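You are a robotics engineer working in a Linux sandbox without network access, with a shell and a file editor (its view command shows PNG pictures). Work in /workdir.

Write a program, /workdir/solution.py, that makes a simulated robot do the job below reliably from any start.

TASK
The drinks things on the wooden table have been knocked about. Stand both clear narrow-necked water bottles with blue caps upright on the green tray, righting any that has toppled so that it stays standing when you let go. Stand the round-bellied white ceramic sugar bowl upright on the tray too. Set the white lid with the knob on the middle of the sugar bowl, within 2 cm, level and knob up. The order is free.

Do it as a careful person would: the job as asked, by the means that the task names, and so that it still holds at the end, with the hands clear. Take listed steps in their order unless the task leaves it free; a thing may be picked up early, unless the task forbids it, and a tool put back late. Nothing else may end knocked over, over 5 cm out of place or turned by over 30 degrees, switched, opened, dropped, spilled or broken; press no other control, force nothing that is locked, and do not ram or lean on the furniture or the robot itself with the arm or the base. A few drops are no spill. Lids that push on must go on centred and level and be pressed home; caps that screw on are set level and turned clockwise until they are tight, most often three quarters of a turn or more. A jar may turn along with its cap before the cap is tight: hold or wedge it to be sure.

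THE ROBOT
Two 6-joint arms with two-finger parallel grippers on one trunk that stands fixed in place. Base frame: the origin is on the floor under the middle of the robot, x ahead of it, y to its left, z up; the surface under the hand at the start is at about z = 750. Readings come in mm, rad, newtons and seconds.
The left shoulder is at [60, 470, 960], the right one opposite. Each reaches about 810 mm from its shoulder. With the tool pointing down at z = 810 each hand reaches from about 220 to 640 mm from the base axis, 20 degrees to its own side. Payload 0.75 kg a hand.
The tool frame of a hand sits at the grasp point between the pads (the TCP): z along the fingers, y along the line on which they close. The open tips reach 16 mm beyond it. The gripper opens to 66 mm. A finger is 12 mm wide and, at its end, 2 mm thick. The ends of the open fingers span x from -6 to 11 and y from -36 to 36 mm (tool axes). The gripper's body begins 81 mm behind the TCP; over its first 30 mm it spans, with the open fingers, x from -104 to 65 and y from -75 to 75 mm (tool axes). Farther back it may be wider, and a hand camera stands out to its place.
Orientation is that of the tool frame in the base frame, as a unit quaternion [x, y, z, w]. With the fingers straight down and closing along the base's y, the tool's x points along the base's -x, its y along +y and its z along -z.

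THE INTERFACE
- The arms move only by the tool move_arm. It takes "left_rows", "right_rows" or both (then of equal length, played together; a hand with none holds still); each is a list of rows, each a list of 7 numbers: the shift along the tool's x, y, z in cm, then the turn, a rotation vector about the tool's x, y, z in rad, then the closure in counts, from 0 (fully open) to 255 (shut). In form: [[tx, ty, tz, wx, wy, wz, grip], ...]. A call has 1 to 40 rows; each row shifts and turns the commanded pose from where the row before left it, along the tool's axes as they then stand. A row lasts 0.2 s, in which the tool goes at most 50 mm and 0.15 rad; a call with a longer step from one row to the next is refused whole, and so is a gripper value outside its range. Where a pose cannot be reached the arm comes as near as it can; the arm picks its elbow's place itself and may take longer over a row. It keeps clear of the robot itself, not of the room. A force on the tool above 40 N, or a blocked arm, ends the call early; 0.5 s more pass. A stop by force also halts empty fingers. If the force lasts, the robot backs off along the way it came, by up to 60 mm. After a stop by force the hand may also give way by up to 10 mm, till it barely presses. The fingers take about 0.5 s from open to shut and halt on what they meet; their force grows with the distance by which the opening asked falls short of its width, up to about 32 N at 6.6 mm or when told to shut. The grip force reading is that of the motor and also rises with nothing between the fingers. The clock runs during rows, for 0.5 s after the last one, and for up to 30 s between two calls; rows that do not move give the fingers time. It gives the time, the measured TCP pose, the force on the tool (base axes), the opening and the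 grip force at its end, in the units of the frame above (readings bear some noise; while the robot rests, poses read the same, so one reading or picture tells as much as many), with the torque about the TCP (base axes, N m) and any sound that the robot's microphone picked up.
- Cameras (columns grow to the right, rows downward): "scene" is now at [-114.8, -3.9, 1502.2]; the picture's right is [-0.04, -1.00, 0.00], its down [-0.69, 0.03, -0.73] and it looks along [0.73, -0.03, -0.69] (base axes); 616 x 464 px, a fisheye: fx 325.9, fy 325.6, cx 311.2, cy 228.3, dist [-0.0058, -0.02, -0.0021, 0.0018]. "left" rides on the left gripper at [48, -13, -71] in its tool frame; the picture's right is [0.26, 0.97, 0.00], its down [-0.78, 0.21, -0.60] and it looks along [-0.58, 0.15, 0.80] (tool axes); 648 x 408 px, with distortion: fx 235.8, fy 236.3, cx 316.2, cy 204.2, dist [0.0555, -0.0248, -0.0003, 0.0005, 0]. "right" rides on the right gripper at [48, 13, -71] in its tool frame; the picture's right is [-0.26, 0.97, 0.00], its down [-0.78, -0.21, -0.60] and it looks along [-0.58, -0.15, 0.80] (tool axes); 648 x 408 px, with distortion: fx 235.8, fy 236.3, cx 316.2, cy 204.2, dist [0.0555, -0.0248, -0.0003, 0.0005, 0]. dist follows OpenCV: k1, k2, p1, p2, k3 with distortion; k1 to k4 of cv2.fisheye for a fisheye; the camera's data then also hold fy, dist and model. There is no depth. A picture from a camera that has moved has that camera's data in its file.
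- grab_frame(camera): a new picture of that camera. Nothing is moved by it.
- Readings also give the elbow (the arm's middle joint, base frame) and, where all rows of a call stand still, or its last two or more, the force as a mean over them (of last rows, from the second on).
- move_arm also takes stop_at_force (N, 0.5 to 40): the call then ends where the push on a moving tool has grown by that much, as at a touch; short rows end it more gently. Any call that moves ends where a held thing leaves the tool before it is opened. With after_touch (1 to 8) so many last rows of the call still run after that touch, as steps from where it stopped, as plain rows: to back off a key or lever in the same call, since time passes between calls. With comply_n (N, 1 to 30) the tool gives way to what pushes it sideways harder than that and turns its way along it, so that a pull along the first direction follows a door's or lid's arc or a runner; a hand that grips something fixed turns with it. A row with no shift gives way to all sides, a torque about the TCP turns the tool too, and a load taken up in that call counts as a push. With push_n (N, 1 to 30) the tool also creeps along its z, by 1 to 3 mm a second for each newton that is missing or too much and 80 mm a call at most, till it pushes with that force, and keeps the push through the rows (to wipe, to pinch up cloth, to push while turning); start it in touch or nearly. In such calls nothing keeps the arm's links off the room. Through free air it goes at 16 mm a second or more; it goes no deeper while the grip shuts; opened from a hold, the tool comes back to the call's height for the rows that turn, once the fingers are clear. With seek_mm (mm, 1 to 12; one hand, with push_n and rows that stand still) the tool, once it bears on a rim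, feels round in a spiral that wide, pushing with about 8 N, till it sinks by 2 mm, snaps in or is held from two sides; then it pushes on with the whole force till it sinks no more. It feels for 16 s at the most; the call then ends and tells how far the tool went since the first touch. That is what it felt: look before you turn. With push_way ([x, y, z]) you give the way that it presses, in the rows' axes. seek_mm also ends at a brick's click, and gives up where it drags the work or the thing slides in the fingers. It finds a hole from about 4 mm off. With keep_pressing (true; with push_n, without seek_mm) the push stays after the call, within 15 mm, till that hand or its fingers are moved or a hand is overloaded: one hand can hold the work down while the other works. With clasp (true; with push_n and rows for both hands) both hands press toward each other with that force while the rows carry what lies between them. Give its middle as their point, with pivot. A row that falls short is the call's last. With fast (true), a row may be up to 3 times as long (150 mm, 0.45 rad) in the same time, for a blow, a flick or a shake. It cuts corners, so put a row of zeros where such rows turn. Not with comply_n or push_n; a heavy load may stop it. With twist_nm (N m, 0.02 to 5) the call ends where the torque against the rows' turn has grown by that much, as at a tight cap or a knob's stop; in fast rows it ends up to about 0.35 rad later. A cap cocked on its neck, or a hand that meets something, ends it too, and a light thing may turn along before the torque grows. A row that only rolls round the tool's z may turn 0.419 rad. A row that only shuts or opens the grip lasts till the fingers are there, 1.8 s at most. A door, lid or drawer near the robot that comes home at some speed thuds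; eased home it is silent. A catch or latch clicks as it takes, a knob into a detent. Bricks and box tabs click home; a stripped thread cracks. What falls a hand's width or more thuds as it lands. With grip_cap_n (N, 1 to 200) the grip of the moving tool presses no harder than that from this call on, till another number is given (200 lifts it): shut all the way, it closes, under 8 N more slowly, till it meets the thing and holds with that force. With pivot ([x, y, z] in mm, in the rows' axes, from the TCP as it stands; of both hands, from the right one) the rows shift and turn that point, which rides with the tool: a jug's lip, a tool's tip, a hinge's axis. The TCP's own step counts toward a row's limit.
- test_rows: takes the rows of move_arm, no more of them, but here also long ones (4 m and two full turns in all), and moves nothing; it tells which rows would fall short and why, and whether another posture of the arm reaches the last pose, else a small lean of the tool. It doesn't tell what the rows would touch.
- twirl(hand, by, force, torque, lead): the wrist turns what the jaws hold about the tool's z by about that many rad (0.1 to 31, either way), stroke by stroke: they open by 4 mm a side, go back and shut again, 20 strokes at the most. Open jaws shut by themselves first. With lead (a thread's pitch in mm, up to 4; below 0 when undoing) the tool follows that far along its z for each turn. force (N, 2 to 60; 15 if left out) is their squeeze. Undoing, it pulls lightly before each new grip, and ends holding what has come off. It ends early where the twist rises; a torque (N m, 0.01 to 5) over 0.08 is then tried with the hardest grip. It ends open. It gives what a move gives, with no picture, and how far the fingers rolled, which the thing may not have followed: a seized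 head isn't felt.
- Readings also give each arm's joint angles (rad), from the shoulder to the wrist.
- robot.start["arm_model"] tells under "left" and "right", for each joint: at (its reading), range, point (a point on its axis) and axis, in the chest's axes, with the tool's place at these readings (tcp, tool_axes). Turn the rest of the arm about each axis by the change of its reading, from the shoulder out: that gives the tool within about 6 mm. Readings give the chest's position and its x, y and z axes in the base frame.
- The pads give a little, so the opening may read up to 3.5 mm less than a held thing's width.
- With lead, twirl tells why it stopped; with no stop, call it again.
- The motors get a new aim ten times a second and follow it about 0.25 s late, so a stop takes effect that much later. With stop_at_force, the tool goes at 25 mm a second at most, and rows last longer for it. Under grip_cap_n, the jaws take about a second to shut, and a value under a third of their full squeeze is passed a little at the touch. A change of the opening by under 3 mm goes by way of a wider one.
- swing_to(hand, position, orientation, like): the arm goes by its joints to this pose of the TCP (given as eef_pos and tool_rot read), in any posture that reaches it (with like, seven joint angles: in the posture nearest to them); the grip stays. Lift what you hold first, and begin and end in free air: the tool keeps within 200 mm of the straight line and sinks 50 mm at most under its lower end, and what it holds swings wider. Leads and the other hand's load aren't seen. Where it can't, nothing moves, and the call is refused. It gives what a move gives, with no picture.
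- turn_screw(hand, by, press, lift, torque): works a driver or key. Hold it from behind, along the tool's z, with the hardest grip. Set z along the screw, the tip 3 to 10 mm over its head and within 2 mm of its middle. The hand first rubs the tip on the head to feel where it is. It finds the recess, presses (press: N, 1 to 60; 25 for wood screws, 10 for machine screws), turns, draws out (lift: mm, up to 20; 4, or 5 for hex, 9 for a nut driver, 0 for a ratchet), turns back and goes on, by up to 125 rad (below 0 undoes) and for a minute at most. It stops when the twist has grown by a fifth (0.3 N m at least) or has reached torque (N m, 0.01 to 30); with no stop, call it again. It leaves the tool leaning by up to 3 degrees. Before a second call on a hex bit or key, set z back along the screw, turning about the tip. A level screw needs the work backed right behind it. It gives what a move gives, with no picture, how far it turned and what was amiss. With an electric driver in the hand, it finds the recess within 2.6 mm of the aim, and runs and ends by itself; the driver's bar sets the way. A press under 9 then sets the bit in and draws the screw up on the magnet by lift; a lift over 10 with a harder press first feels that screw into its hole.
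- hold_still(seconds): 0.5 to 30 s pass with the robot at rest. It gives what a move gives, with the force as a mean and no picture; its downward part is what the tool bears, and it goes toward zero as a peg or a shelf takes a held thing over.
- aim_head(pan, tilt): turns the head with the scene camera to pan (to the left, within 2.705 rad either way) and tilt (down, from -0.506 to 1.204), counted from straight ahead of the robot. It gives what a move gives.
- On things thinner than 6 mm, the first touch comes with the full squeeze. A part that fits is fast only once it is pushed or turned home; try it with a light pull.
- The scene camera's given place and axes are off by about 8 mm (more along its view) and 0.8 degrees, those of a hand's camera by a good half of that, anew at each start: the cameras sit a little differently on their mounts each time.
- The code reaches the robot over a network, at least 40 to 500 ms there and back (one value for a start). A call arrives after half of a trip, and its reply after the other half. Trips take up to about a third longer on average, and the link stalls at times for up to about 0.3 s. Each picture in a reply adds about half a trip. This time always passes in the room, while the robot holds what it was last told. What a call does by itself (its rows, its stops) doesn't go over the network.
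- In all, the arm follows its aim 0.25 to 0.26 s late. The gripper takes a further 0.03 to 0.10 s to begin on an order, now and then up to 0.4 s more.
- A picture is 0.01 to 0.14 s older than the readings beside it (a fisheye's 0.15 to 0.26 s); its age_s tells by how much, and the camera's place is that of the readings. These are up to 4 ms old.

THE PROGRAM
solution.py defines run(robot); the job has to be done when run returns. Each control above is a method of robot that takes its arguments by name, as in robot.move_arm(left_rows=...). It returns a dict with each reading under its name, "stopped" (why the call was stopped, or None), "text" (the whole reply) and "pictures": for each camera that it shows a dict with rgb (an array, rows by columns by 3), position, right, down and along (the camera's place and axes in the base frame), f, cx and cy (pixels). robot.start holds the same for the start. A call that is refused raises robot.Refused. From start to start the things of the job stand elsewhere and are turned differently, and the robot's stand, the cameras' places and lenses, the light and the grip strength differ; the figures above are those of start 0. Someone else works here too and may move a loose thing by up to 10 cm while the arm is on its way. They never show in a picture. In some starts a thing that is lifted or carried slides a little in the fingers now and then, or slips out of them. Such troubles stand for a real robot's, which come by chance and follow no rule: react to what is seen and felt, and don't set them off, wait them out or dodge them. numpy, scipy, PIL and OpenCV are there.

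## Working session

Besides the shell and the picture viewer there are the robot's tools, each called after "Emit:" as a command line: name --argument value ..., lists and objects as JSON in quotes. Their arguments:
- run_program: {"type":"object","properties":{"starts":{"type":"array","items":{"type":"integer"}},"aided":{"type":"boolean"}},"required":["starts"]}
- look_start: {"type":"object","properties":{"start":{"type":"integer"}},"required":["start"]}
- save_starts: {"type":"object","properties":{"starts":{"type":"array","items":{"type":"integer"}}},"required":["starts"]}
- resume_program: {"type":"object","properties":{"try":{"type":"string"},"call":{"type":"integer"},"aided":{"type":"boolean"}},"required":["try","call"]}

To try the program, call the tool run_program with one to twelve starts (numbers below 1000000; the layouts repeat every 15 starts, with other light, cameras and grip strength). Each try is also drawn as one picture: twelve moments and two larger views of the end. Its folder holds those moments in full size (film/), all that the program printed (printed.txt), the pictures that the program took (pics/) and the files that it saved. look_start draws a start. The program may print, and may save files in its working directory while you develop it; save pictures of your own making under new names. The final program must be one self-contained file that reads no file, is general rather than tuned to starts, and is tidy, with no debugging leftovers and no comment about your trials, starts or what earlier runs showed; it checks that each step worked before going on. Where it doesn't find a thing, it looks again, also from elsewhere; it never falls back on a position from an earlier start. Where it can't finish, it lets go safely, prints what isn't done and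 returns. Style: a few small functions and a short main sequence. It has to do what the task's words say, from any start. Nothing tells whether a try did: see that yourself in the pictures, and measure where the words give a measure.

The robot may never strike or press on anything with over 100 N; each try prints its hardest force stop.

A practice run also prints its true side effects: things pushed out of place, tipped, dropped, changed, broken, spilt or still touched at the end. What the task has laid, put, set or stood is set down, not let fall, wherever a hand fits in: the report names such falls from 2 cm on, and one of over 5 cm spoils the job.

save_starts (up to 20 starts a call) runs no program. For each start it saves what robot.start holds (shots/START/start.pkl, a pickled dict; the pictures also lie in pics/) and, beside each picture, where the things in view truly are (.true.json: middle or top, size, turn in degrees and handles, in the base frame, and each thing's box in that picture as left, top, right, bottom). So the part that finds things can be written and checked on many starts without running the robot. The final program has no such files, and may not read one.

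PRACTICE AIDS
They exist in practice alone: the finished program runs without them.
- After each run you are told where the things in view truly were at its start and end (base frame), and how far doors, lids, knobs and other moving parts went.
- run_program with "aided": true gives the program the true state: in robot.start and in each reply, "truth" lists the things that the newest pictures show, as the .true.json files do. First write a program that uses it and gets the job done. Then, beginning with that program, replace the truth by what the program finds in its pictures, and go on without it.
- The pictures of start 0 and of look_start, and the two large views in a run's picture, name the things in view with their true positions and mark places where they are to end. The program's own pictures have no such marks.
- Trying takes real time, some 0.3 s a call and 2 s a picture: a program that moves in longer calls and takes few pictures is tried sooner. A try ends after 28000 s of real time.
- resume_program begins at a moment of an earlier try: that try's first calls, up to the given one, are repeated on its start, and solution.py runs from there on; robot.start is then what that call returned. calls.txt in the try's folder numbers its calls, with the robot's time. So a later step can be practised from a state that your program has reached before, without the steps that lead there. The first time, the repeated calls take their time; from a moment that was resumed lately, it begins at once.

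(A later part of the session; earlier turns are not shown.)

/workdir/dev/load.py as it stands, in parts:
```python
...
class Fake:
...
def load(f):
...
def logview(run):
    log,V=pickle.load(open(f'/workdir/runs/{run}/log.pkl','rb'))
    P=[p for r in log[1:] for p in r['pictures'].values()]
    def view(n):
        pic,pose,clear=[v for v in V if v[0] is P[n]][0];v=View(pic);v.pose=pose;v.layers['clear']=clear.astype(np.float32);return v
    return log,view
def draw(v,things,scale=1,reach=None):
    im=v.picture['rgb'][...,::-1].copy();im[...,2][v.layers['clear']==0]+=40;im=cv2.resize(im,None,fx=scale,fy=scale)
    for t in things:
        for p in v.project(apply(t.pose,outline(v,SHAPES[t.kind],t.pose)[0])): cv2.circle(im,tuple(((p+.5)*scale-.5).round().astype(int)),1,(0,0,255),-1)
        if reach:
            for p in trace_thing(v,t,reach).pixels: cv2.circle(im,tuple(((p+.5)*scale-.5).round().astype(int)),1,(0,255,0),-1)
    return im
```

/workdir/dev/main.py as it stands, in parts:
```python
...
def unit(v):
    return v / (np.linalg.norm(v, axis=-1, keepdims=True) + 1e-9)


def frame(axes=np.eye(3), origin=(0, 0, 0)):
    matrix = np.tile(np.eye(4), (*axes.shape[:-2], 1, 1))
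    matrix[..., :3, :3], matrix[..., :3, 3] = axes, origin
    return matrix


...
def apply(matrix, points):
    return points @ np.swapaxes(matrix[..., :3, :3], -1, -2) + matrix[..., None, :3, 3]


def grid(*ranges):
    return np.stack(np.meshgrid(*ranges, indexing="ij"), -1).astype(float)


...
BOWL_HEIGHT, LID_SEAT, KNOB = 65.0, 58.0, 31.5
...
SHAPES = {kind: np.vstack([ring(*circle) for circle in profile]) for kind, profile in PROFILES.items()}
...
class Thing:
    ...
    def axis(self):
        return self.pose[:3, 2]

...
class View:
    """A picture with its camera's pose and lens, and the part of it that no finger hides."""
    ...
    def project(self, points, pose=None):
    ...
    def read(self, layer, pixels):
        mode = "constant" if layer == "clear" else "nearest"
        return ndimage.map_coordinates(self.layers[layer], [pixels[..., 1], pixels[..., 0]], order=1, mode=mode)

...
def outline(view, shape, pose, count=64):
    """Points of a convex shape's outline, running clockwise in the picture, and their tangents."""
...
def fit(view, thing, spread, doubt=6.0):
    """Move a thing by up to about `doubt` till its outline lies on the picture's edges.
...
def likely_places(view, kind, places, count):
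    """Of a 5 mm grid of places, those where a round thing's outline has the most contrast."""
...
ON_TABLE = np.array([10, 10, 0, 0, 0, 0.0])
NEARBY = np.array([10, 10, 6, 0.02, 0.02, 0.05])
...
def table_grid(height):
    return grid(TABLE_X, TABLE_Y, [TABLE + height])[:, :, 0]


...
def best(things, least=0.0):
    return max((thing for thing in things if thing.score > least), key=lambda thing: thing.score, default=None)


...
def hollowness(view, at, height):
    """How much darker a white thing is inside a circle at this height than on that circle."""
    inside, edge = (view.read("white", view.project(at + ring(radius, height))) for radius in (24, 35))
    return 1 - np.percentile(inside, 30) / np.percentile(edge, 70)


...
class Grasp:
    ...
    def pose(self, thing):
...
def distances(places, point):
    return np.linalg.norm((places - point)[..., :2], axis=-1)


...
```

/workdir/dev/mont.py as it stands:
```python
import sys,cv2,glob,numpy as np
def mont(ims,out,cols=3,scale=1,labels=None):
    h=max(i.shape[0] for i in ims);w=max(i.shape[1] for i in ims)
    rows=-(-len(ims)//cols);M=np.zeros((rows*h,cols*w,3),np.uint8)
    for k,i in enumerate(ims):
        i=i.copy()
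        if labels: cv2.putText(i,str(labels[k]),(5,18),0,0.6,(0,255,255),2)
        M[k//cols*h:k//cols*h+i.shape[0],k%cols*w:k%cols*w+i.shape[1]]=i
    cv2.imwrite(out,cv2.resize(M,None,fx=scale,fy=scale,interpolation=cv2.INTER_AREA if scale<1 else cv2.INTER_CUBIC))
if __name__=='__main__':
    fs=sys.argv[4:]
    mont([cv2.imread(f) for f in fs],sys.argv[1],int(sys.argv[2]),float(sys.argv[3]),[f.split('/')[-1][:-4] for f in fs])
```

View /workdir/v/b.png

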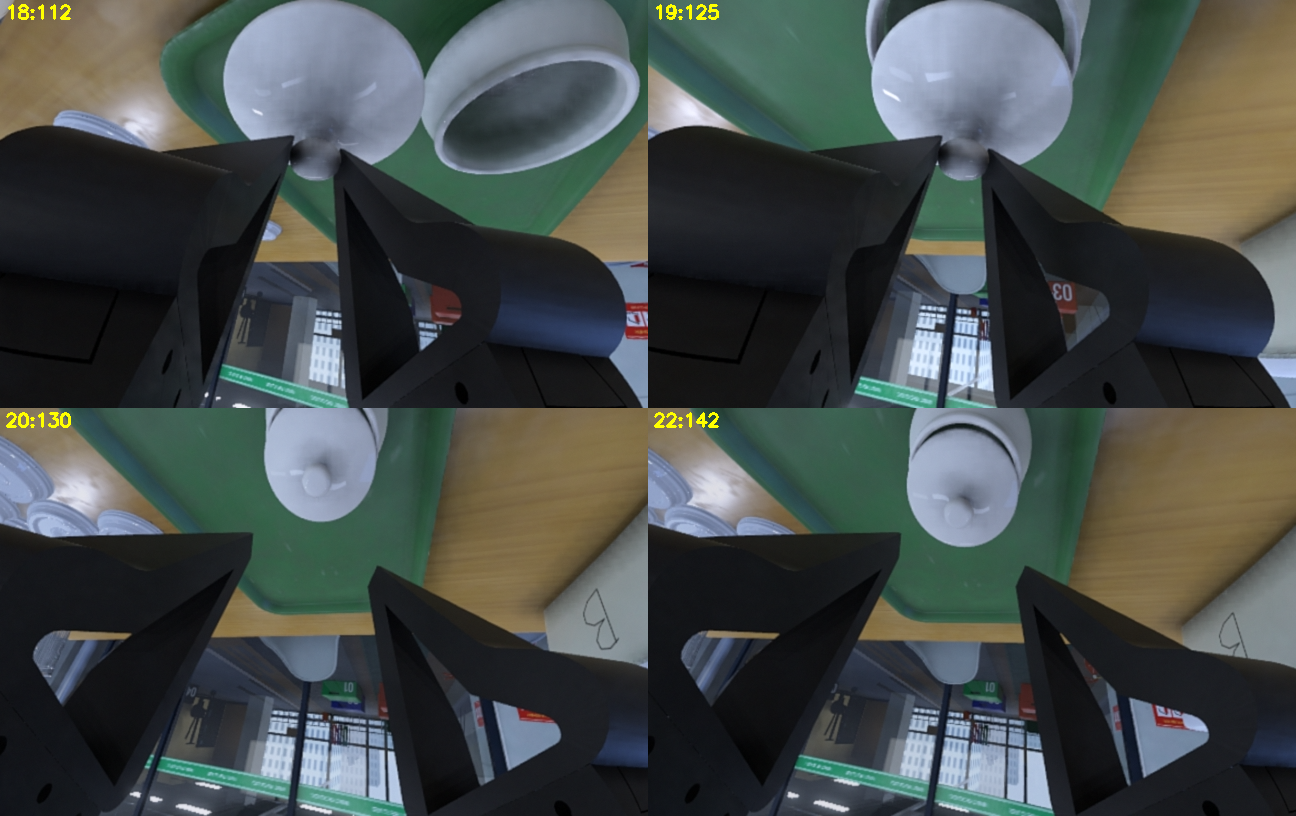

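View /workdir/v/a.png

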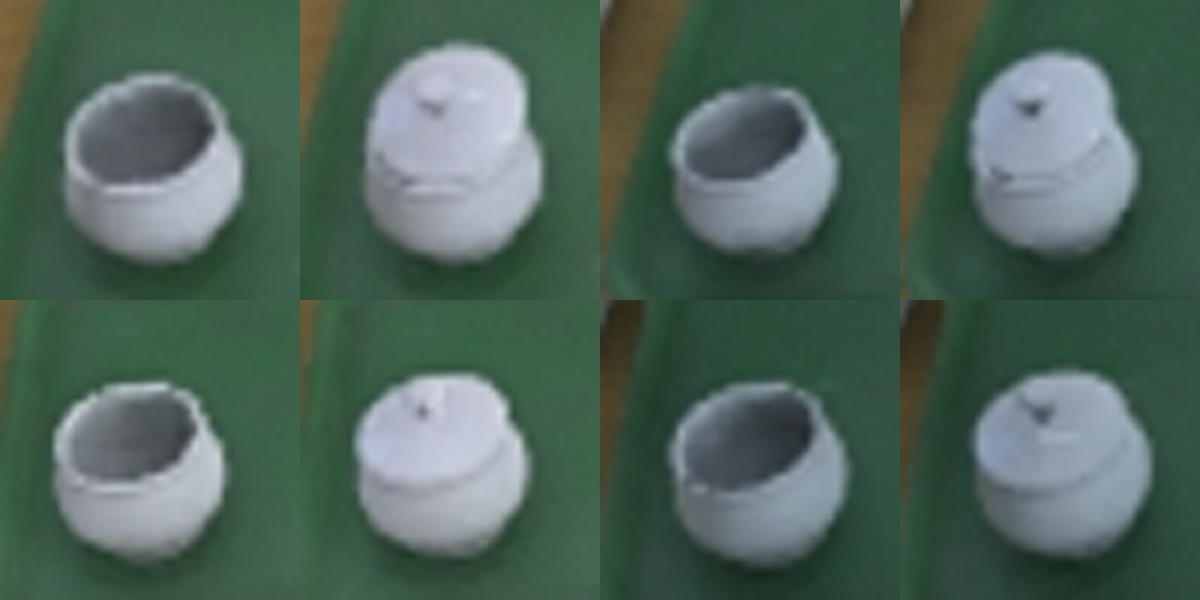

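```bash
cd /workdir; for r in runs/00[789]* runs/01*; do echo -n "$r "; grep -A1 "lid in hand" $r/out.txt | tr '\n' ' ' | cut -c1-220; echo; done
python3 - <<'EOF'
import pickle,glob,numpy as np
for f in sorted(glob.glob('/workdir/runs/009*/log.pkl')+glob.glob('/workdir/runs/01*/log.pkl')):
    log,V=pickle.load(open(f,'rb')); last=None;out=[]
    for r in log:
        for t in r.get('truth',[]):
            if t['name']=='sugar bowl' and t['centre']!=last: last=t['centre'];out.append(last)
    print(f[14:25],out)
EOF
```

```text
runs/007_start0   lid in hand [ 0.   0.  -2.6] [-0.4  0.5 57. ] 0.8 bowl [618.3 320.1 751. ] 0.86     down [ 0.2 -1.  -0.2 -0.6  2.9  7.6 11.5] at -12.455094743314476 [-0.7  4.3 11.5] 

runs/008_start1   lid in hand [ 0.5 -0.3  0.7] [-1.4  0.9 57. ] 0.75 bowl [510.4 348.2 752.4] 0.85     down [-0.6  0.7  0.8  0.4  3.7  7.4 11.4] at -12.63755379951158 [ 0.8  3.8 11.4] 

runs/008_start3   lid in hand [ 0.8 -0.7  1.2] [-0.6  0.8 57. ] 0.79 bowl [545.2 199.1 753.4] 0.81     down [ 0.4 -0.1  0.3  0.1  3.   6.7 10.2] at -13.83793228332388 [-0.4  2.6 10.2] 

runs/008_start9   lid in hand [ 0.8 -0.3  2. ] [-0.5  0.6 57. ] 0.8 bowl [554.8 269.1 756. ] 0.82     down [ 0.4  0.7 -0.5  1.1  4.5  7.9 11.4] at -12.606747622208331 [ 0.2  4.1 11.4] 

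runs/009_start0   lid in hand [ 0.1  0.  -0.5] [-1.  1. 57.] 0.78 bowl [626.  318.3 749.5] 0.85     down [-1.   1.6  1.7  0.7  3.2  6.4 11.3] at -12.658445541937112 [ 0.1  4.  11.3] 

runs/009_start11   lid in hand [-0.4  0.4  0.5] [-1.9  1.1 57. ] 0.76 bowl [583.6 270.8 753.1] 0.85     down [-0.4  1.   2.7  6.8 10.8] at -5.228138180818519 [ 2.7  3.4 10.8] 

runs/010_start2   lid in hand [-0.4  0.2  0. ] [-0.4  0.8 57. ] 0.81 bowl [572.9 268.3 750.1] 0.83     down [-2.   1.1 -0.1  2.7  7.5 10.6] [ 0.8  3.1 10.6] 

runs/010_start4   lid in hand [ 0.8 -0.3  1.2] [-1.6  0.9 57. ] 0.88 bowl [507.  389.  751.6] 0.83     down [ 0.4 -0.1  0.3  2.1  6.2  9.5] [0.8 3.3 9.5] 

runs/010_start5   lid in hand [-0.4  0.3  0.1] [-1.7  1.2 57. ] 0.8 bowl [524.7 288.7 752.4] 0.91     down [-1.6  1.   2.4  4.   8.  11.2 15.8] [ 0.4  6.4 15.8] 

runs/011_start6   lid in hand [-0.5  0.2  0.7] [-0.8  1.2 57. ] 0.81 bowl [524.3 197.9 754.3] 0.82     down [ 1.3  2.7  6.3 10.3 13.7] [-0.3  4.6 13.7] 

runs/011_start7   lid in hand [ 1.6 -0.6  2. ] [-1.9  1.3 57. ] 0.91 bowl [593.  329.2 751.9] 0.84     down [-1.2  2.   5.3  9.7] [1.1 4.3 9.7] 

009_start0/ [[409.0, 275.0, 782.0], [409.0, 277.0, 783.0], [405.0, 279.0, 798.0], [407.0, 278.0, 799.0], [412.0, 275.0, 802.0], [466.0, 295.0, 810.0], [515.0, 321.0, 822.0], [565.0, 319.0, 824.0], [615.0, 320.0, 818.0], [615.0, 320.0, 800.0], [621.0, 320.0, 807.0], [618.0, 319.0, 803.0], [616.0, 319.0, 802.0], [615.0, 318.0, 801.0], [614.0, 318.0, 801.0], [614.0, 319.0, 802.0], [615.0, 319.0, 803.0], [617.0, 317.0, 803.0], [616.0, 318.0, 797.0], [616.0, 318.0, 793.0], [616.0, 319.0, 790.0], [617.0, 319.0, 787.0], [619.0, 318.0, 787.0], [621.0, 318.0, 787.0], [622.0, 318.0, 787.0], [622.0, 317.0, 787.0], [622.0, 317.0, 786.0], [622.0, 317.0, 787.0], [623.0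, 317.0, 787.0], [625.0, 316.0, 787.0], [626.0, 315.0, 787.0], [626.0, 315.0, 786.0]]
009_start11 [[300.0, 385.0, 782.0], [302.0, 386.0, 784.0], [302.0, 387.0, 799.0], [346.0, 340.0, 798.0], [397.0, 292.0, 799.0], [445.0, 279.0, 815.0], [496.0, 280.0, 821.0], [545.0, 279.0, 821.0], [583.0, 270.0, 809.0], [587.0, 268.0, 803.0], [586.0, 271.0, 800.0], [584.0, 272.0, 796.0], [584.0, 272.0, 791.0], [586.0, 272.0, 789.0], [585.0, 272.0, 787.0], [586.0, 271.0, 787.0], [587.0, 271.0, 787.0], [588.0, 271.0, 787.0], [588.0, 270.0, 787.0], [588.0, 270.0, 786.0], [589.0, 270.0, 787.0], [590.0, 271.0, 788.0], [589.0, 270.0, 786.0]]
010_start2/ [[353.0, 312.0, 782.0], [355.0, 313.0, 783.0], [351.0, 313.0, 799.0], [415.0, 270.0, 809.0], [477.0, 267.0, 823.0], [525.0, 267.0, 824.0], [576.0, 265.0, 812.0], [577.0, 265.0, 812.0], [573.0, 266.0, 803.0], [576.0, 265.0, 803.0], [577.0, 265.0, 800.0], [577.0, 265.0, 796.0], [577.0, 265.0, 792.0], [577.0, 265.0, 787.0], [577.0, 266.0, 787.0], [578.0, 266.0, 787.0], [579.0, 266.0, 786.0], [579.0, 265.0, 786.0], [578.0, 266.0, 787.0], [579.0, 265.0, 787.0], [580.0, 265.0, 787.0], [581.0, 264.0, 787.0], [581.0, 264.0, 786.0]]
010_start4/ [[316.0, 372.0, 782.0], [318.0, 372.0, 783.0], [314.0, 373.0, 798.0], [318.0, 372.0, 803.0], [368.0, 386.0, 822.0], [418.0, 387.0, 826.0], [468.0, 386.0, 824.0], [509.0, 386.0, 812.0], [510.0, 386.0, 812.0], [511.0, 387.0, 806.0], [509.0, 387.0, 803.0], [510.0, 387.0, 802.0], [509.0, 387.0, 798.0], [508.0, 386.0, 794.0], [509.0, 386.0, 790.0], [509.0, 386.0, 787.0], [510.0, 386.0, 787.0], [512.0, 386.0, 787.0], [513.0, 386.0, 787.0], [514.0, 386.0, 786.0], [514.0, 386.0, 787.0], [515.0, 386.0, 787.0], [516.0, 386.0, 787.0], [517.0, 386.0, 787.0], [517.0, 386.0, 786.0]]
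010_start5/ [[276.0, 264.0, 782.0], [277.0, 265.0, 783.0], [277.0, 265.0, 800.0], [325.0, 274.0, 800.0], [374.0, 294.0, 811.0], [425.0, 295.0, 823.0], [474.0, 296.0, 824.0], [524.0, 298.0, 816.0], [525.0, 298.0, 817.0], [522.0, 298.0, 802.0], [525.0, 297.0, 803.0], [527.0, 296.0, 800.0], [525.0, 298.0, 794.0], [525.0, 298.0, 790.0], [526.0, 298.0, 787.0], [527.0, 297.0, 787.0], [528.0, 296.0, 787.0], [529.0, 296.0, 787.0], [529.0, 295.0, 787.0], [530.0, 295.0, 787.0], [530.0, 295.0, 786.0], [529.0, 295.0, 787.0], [530.0, 295.0, 787.0], [531.0, 295.0, 787.0], [532.0, 294.0, 787.0], [533.0, 294.0, 787.0], [534.0, 294.0, 787.0], [535.0, 294.0, 787.0], [534.0, 294.0, 786.0]]
011_start6/ [[382.0, 380.0, 782.0], [383.0, 379.0, 783.0], [383.0, 379.0, 797.0], [435.0, 330.0, 820.0], [486.0, 280.0, 821.0], [514.0, 241.0, 820.0], [523.0, 199.0, 814.0], [523.0, 199.0, 801.0], [524.0, 198.0, 800.0], [525.0, 200.0, 796.0], [524.0, 200.0, 791.0], [524.0, 200.0, 787.0], [525.0, 199.0, 787.0], [526.0, 199.0, 787.0], [527.0, 199.0, 787.0], [527.0, 198.0, 786.0], [527.0, 198.0, 787.0], [527.0, 198.0, 786.0]]
011_start7/ [[320.0, 309.0, 782.0], [322.0, 309.0, 783.0], [320.0, 309.0, 800.0], [378.0, 310.0, 801.0], [438.0, 329.0, 805.0], [497.0, 330.0, 824.0], [547.0, 331.0, 826.0], [596.0, 330.0, 817.0], [596.0, 330.0, 818.0], [597.0, 330.0, 805.0], [596.0, 331.0, 803.0], [595.0, 331.0, 799.0], [596.0, 331.0, 796.0], [597.0, 331.0, 793.0], [595.0, 331.0, 788.0], [596.0, 331.0, 787.0], [597.0, 331.0, 787.0], [599.0, 331.0, 787.0], [599.0, 331.0, 786.0], [600.0, 331.0, 787.0], [599.0, 331.0, 787.0], [599.0, 331.0, 786.0]]
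```

```bash
cd /workdir; cat > dev/t_lid.py <<'EOF'
import pickle,glob,sys,numpy as np
for f in sorted(sum((glob.glob(f'/workdir/runs/{a}*/log.pkl') for a in sys.argv[1:]),[])):
    log,V=pickle.load(open(f,'rb')); out=[];last=None
    for r in log:
        T={t['name']:t for t in r.get('truth',[])}
        if 'sugar bowl' in T and 'sugar bowl lid' in T:
            b,l=np.array(T['sugar bowl']['centre']),np.array(T['sugar bowl lid']['centre']);d=l-b
            o=b[:2]-[60,470];o/=np.linalg.norm(o)
            row=(round(d[:2]@o),round(d[1]*o[0]-d[0]*o[1]),round(l[2]-830),T['sugar bowl lid']['tilt'])
            if np.hypot(*d[:2])<30 and row!=last: out.append('%d,%d,%d/%d'%row);last=row
    print(f[14:25],*out)
EOF
python3 dev/t_lid.py 009 010 011
```

```text
009_start0/ -4,-2,20/2 0,-2,13/1 0,0,12/1 0,1,10/1 1,1,6/1 0,-1,2/1 1,-1,0/0 0,-1,0/0
009_start11 0,-1,21/2 2,2,13/2 -1,2,9/2 0,2,12/2 0,2,9/2 1,3,8/2 1,3,7/2 2,3,7/1 0,1,0/0
010_start2/ 0,-3,20/2 3,-1,16/1 -1,0,12/1 -2,-1,7/2 -1,0,6/1 -1,-1,1/1 1,-1,1/1 1,-1,0/1 2,0,0/1 1,0,0/1 1,0,0/0
010_start4/ 1,-3,22/2 1,0,15/2 0,0,10/2 1,0,6/2 0,0,3/2 2,0,1/1 2,0,0/1 0,0,0/0
010_start5/ -2,0,20/2 0,0,13/1 -2,0,7/2 -2,0,6/2 0,0,3/5 1,0,1/2 1,-1,0/0 1,0,0/0 2,0,0/1 2,0,1/1 1,-1,0/1 0,0,0/0
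011_start6/ 6,2,22/2 5,3,12/2 4,3,11/3 4,3,10/3 6,4,12/2 7,3,11/2 7,3,8/2 9,3,8/2 9,3,7/1 11,3,7/1 11,3,7/0 4,1,5/15
011_start7/ 4,-1,19/2 6,1,14/2 6,1,8/2 7,2,8/1 8,2,7/1 9,2,7/0 12,3,7/0 11,3,7/0 5,1,6/15
```

```bash
cd /workdir; cat > dev/t_china.py <<'EOF'
from load import *
from multiprocessing import Pool
def heads(run):
    log,V=pickle.load(open(f'/workdir/runs/{run}/log.pkl','rb'))
    for i,r in enumerate(log):
        if i and 'scene' in r['pictures'] and 'truth' in r and 'probe' not in r:
            m=[v for v in V if v[0] is r['pictures']['scene']]
            if m and max(abs(r.get('left_joint angles',[0])[0]),abs(r.get('right_joint angles',[0])[0]))<.05:
                v=View(m[0][0]);v.pose=m[0][1];yield i,v,r['truth']
def around(view,t):
    pts,tan=outline(view,SHAPES[t.kind],t.pose);px=view.project(apply(t.pose,pts));c=px.mean(0)
    out=px+unit(px-c)*4
    return np.mean((view.read('wood',out)>0.06)|(view.read('green',out)>15))
def job(run):
    R=[]
    for i,v,T in heads(run):
        T={t['name']:np.array(t['centre']) for t in T}
        for kind,name in (('bowl','sugar bowl'),('lid','sugar bowl lid')):
            for p in likely_places(v,kind,table_grid(0),8):
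                t=fit(v,Thing(kind,frame(origin=p)),ON_TABLE)
                near=[n for n in ('sugar bowl','sugar bowl lid') if n in T and distances(T[n],t.at)<(20 if n==name else 80)]
                cov='sugar bowl lid' in T and T['sugar bowl lid'][2]>800
                R.append((run,i,kind,'real' if name in near and not(cov and kind=='lid') else 'other' if near else 'false',cov,t.score,hollowness(v,t.at,65 if kind=='bowl' else 12),around(v,t),t.at))
    return R
if __name__=='__main__':
    runs=[f.split('/')[1] for f in sorted(glob.glob('runs/009*/log.pkl')+glob.glob('runs/01*/log.pkl'))]
    R=sum(Pool(8).map(job,runs),[])
    for kind in ('bowl','lid'):
        for lab in ('real','other','false'):
            for cov in (False,True):
                A=np.array([r[5:8] for r in R if r[2:5]==(kind,lab,cov) and (lab=='real' or r[5]>.45)])
                if len(A): print(kind,lab,'covered' if cov else '',len(A),'score',np.percentile(A[:,0],[0,50,100])*100,'hollow',np.percentile(A[:,1],[0,50,100])*100,'around',np.percentile(A[:,2],[0,50,100])*100,'prod',np.percentile(A[:,2]*A[:,0],[0,50,100])*100)
EOF
nproc; time python3 dev/t_china.py
```

```text
2multiprocessing.pool.RemoteTraceback: 
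"""
Traceback (most recent call last):
  File "/workdir/dev/t_china.py", line 17, in job
    T={t['name']:np.array(t['centre']) for t in T}
                          ~^^^^^^^^^^
KeyError: 'centre'
"""

The above exception was the direct cause of the following exception:

Traceback (most recent call last):
  File "/workdir/dev/t_china.py", line 27, in <module>
    R=sum(Pool(8).map(job,runs),[])
          ~~~~~~~~~~~^^^^^^^^^^
KeyError: 'centre'

real	0m0.856s
user	0m0.728s
sys	0m0.685s
```

```bash
cd /workdir; sed -i "s/for t in T}/for t in T if 'centre' in t}/; s/Pool(8)/Pool(2)/" dev/t_china.py; export OMP_NUM_THREADS=1; time python3 dev/t_china.py; ls shots | wc -l
```

```text
bowl real  22 score [82.1 89.9 94.5] hollow [38.2 43.6 51.9] around [ 93.8 100.  100. ] prod [80.1 89.9 94.5]
bowl real covered 54 score [55.7 81.7 87.2] hollow [ 4.2  9.6 18.5] around [ 81.2 100.  100. ] prod [47.8 78.6 87.2]
bowl false  32 score [45.1 47.5 56.7] hollow [ 0.5  9.  68.8] around [43.8 46.9 85.9] prod [20.  23.  47.9]
bowl false covered 42 score [45.1 48.2 50.7] hollow [ 0.1  8.9 16.9] around [40.6 45.3 62.5] prod [19.1 22.6 29.3]
lid real  27 score [83.3 93.4 95.8] hollow [0.6 3.9 9.9] around [ 78.1  84.4 100. ] prod [70.6 75.  84.6]
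lid other  2 score [45.2 45.4 45.6] hollow [34.1 34.2 34.4] around [65.6 66.4 67.2] prod [29.7 30.2 30.7]
lid other covered 35 score [45.9 49.1 56.3] hollow [ 4.4 10.3 13.3] around [45.3 64.1 64.1] prod [21.5 30.2 35.2]
lid false  63 score [45.2 51.3 66. ] hollow [-5.8  2.1 43.1] around [26.6 48.4 78.1] prod [12.2 25.4 40.5]
lid false covered 118 score [45.  50.8 66.3] hollow [-1.1  2.7 48. ] around [ 0.  50.8 78.1] prod [ 0.  26.4 39.7]
20
real	0m31.639s
user	0m50.237s
sys	0m5.635s
```

```bash
cd /workdir; python3 - <<'EOF'
s=open('dev/t_china.py').read()
s=s.replace('''def around''','''def hands(run):
    log,V=pickle.load(open(f'/workdir/runs/{run}/log.pkl','rb'))
    P=[p for r in log[1:] for k,p in r['pictures'].items() if k!='scene'][:6]
    for i,p in enumerate(P):
        m=[v for v in V if v[0] is p and not v[2][50:-50,50:-50].all()][0];v=View(p);v.pose=m[1];v.layers['clear']=m[2].astype(np.float32);yield i,v,log[0]['truth']
heads=hands
def around''').replace("out=px+unit(px-c)*4","out=view.project(apply(t.pose,pts))+unit(px-c)*max(3,10*view.picture['f']/np.linalg.norm(t.at-view.pose[:3,3]))")
s=s.replace("return np.mean((view.read('wood',out)>0.06)|(view.read('green',out)>15))","return np.mean((view.read('wood',out)>0.06)|(view.read('green',out)>15)|(view.read('clear',out)<.9))")
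open('dev/t_china2.py','w').write(s)
EOF
export OMP_NUM_THREADS=1; time python3 dev/t_china2.py
```

```text
bowl real  25 score [55.1 92.4 98.8] hollow [30.8 49.3 84.5] around [ 50. 100. 100.] prod [46.5 84.5 98.8]
bowl false  17 score [45.5 50.8 57.7] hollow [ 2.3 27.4 85.8] around [ 9.4 65.6 84.4] prod [ 5.2 34.9 47. ]
lid real  32 score [61.1 93.8 97.8] hollow [-0.5  3.2 81.7] around [ 32.8  80.5 100. ] prod [20.  69.7 97.8]
lid other  2 score [49.7 51.3 53. ] hollow [-3.3 -2.3 -1.2] around [23.4 40.6 57.8] prod [11.6 21.1 30.6]
lid false  79 score [45.6 52.3 83.2] hollow [-14.8   3.   85.7] around [ 0.  42.2 98.4] prod [ 0.  24.  64.8]
real	0m20.964s
user	0m33.997s
sys	0m3.191s
```

```bash
cd /workdir; cat > /tmp/t.py <<'EOF'
import sys; sys.path.insert(0,'/workdir/dev')
from load import *
ims=[]
for run,ns,true in (('011_start6',(20,22,24,26,28,30,32),[527,198,754]),('011_start7',(20,),[599,331,754]),('010_start2',(20,),[581,264,754]),('010_start4',(20,),[517,386,754]),('010_start5',(20,),[534,294,754])):
    log,view=logview(run)
    for n in ns:
        v=view(n);t=Thing('lid',frame(origin=np.array(true)+[-2,0,56.]))
        R=[]
        for sp in (NEARBY,[10,10,6,.15,.15,0],[5,5,3,.15,.15,0]):
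            steps=np.arange(-25,26,5);places=likely_places(v,'lid',t.at+grid(steps,steps,[-6,0,6]),3)
            f=best([fit(v,g,sp) for g in [t]+[replace(t,pose=frame(origin=p)) for p in places]]);R.append(f)
        print(run,n,*[f'| {f.at+f.axis*KNOB-true-[0,0,89.5]} {f.axis[:2]*57} {f.score:.2f}' for f in R])
        ims.append(draw(v,[R[1]],1,2.5)[:200,200:440])
mont(ims,'v/a.png',6,1)
EOF
python3 /tmp/t.py
```

```text
011_start6 20 | [ 7.  -6.2  6.1] [-0.6  0.3] 0.47 | [-2.6 -1.7  4.3] [-12.3   5.7] 0.95 | [-2.6 -1.7  4.2] [-12.4   5.7] 0.95
011_start6 22 | [-3.2 -0.8 -3.6] [-0.6 -0.2] 0.52 | [-3.2 -1.   4.1] [-14.    5.6] 0.96 | [-3.2 -1.   4. ] [-14.1   5.7] 0.95
011_start6 24 | [-2.9 -1.9 -3.1] [-0.3  0.1] 0.48 | [-2.9 -1.9  4.9] [-13.8   6.1] 0.94 | [-2.9 -1.9  4.7] [-13.9   6.2] 0.94
011_start6 26 | [-2.5 -1.2 -3. ] [-0.4 -0.1] 0.51 | [-2.6 -1.1  5.3] [-13.8   5.8] 0.96 | [-2.6 -1.1  5.1] [-14.    5.9] 0.95
011_start6 28 | [14.4 -8.1  3.8] [-0.7  0.4] 0.43 | [-3.3 -0.2  5. ] [-13.2   5.4] 0.93 | [-3.3 -0.3  4.9] [-13.3   5.4] 0.93
011_start6 30 | [-12.8   4.2  -3.9] [-0.7  0.5] 0.53 | [-2.7 -0.9  4.6] [-13.4   6.1] 0.93 | [-2.7 -0.9  4.5] [-13.5   6.2] 0.93
011_start6 32 | [-2.9  0.3 -2.9] [-0.8 -0.4] 0.54 | [-2.5  0.3  4.9] [-13.1   5.5] 0.95 | [-2.5  0.2  4.8] [-13.2   5.4] 0.95
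011_start7 20 | [ 7.8 -2.5  5.5] [-0.7  0.1] 0.43 | [-3.8 -2.   2.8] [-15.4   0.5] 0.96 | [-3.8 -2.   2.6] [-15.6   0.5] 0.96
010_start2 20 | [-3.1  2.7 -3.1] [0.7 0.3] 0.91 | [-3.2  2.8 -2.8] [0.9 0.4] 0.90 | [-3.3  2.8 -2.8] [1.  0.4] 0.90
010_start4 20 | [-6.   3.6 -3. ] [ 0.4 -0.1] 0.89 | [-5.9  3.6 -3. ] [ 0.4 -0.1] 0.90 | [-5.9  3.6 -3. ] [ 0.4 -0.1] 0.90
010_start5 20 | [-3.  -7.5 -1.3] [ 0.3 -0. ] 0.95 | [-3.  -7.5 -1.4] [0.2 0. ] 0.95 | [-2.9 -7.6 -1.5] [0.2 0. ] 0.95
```

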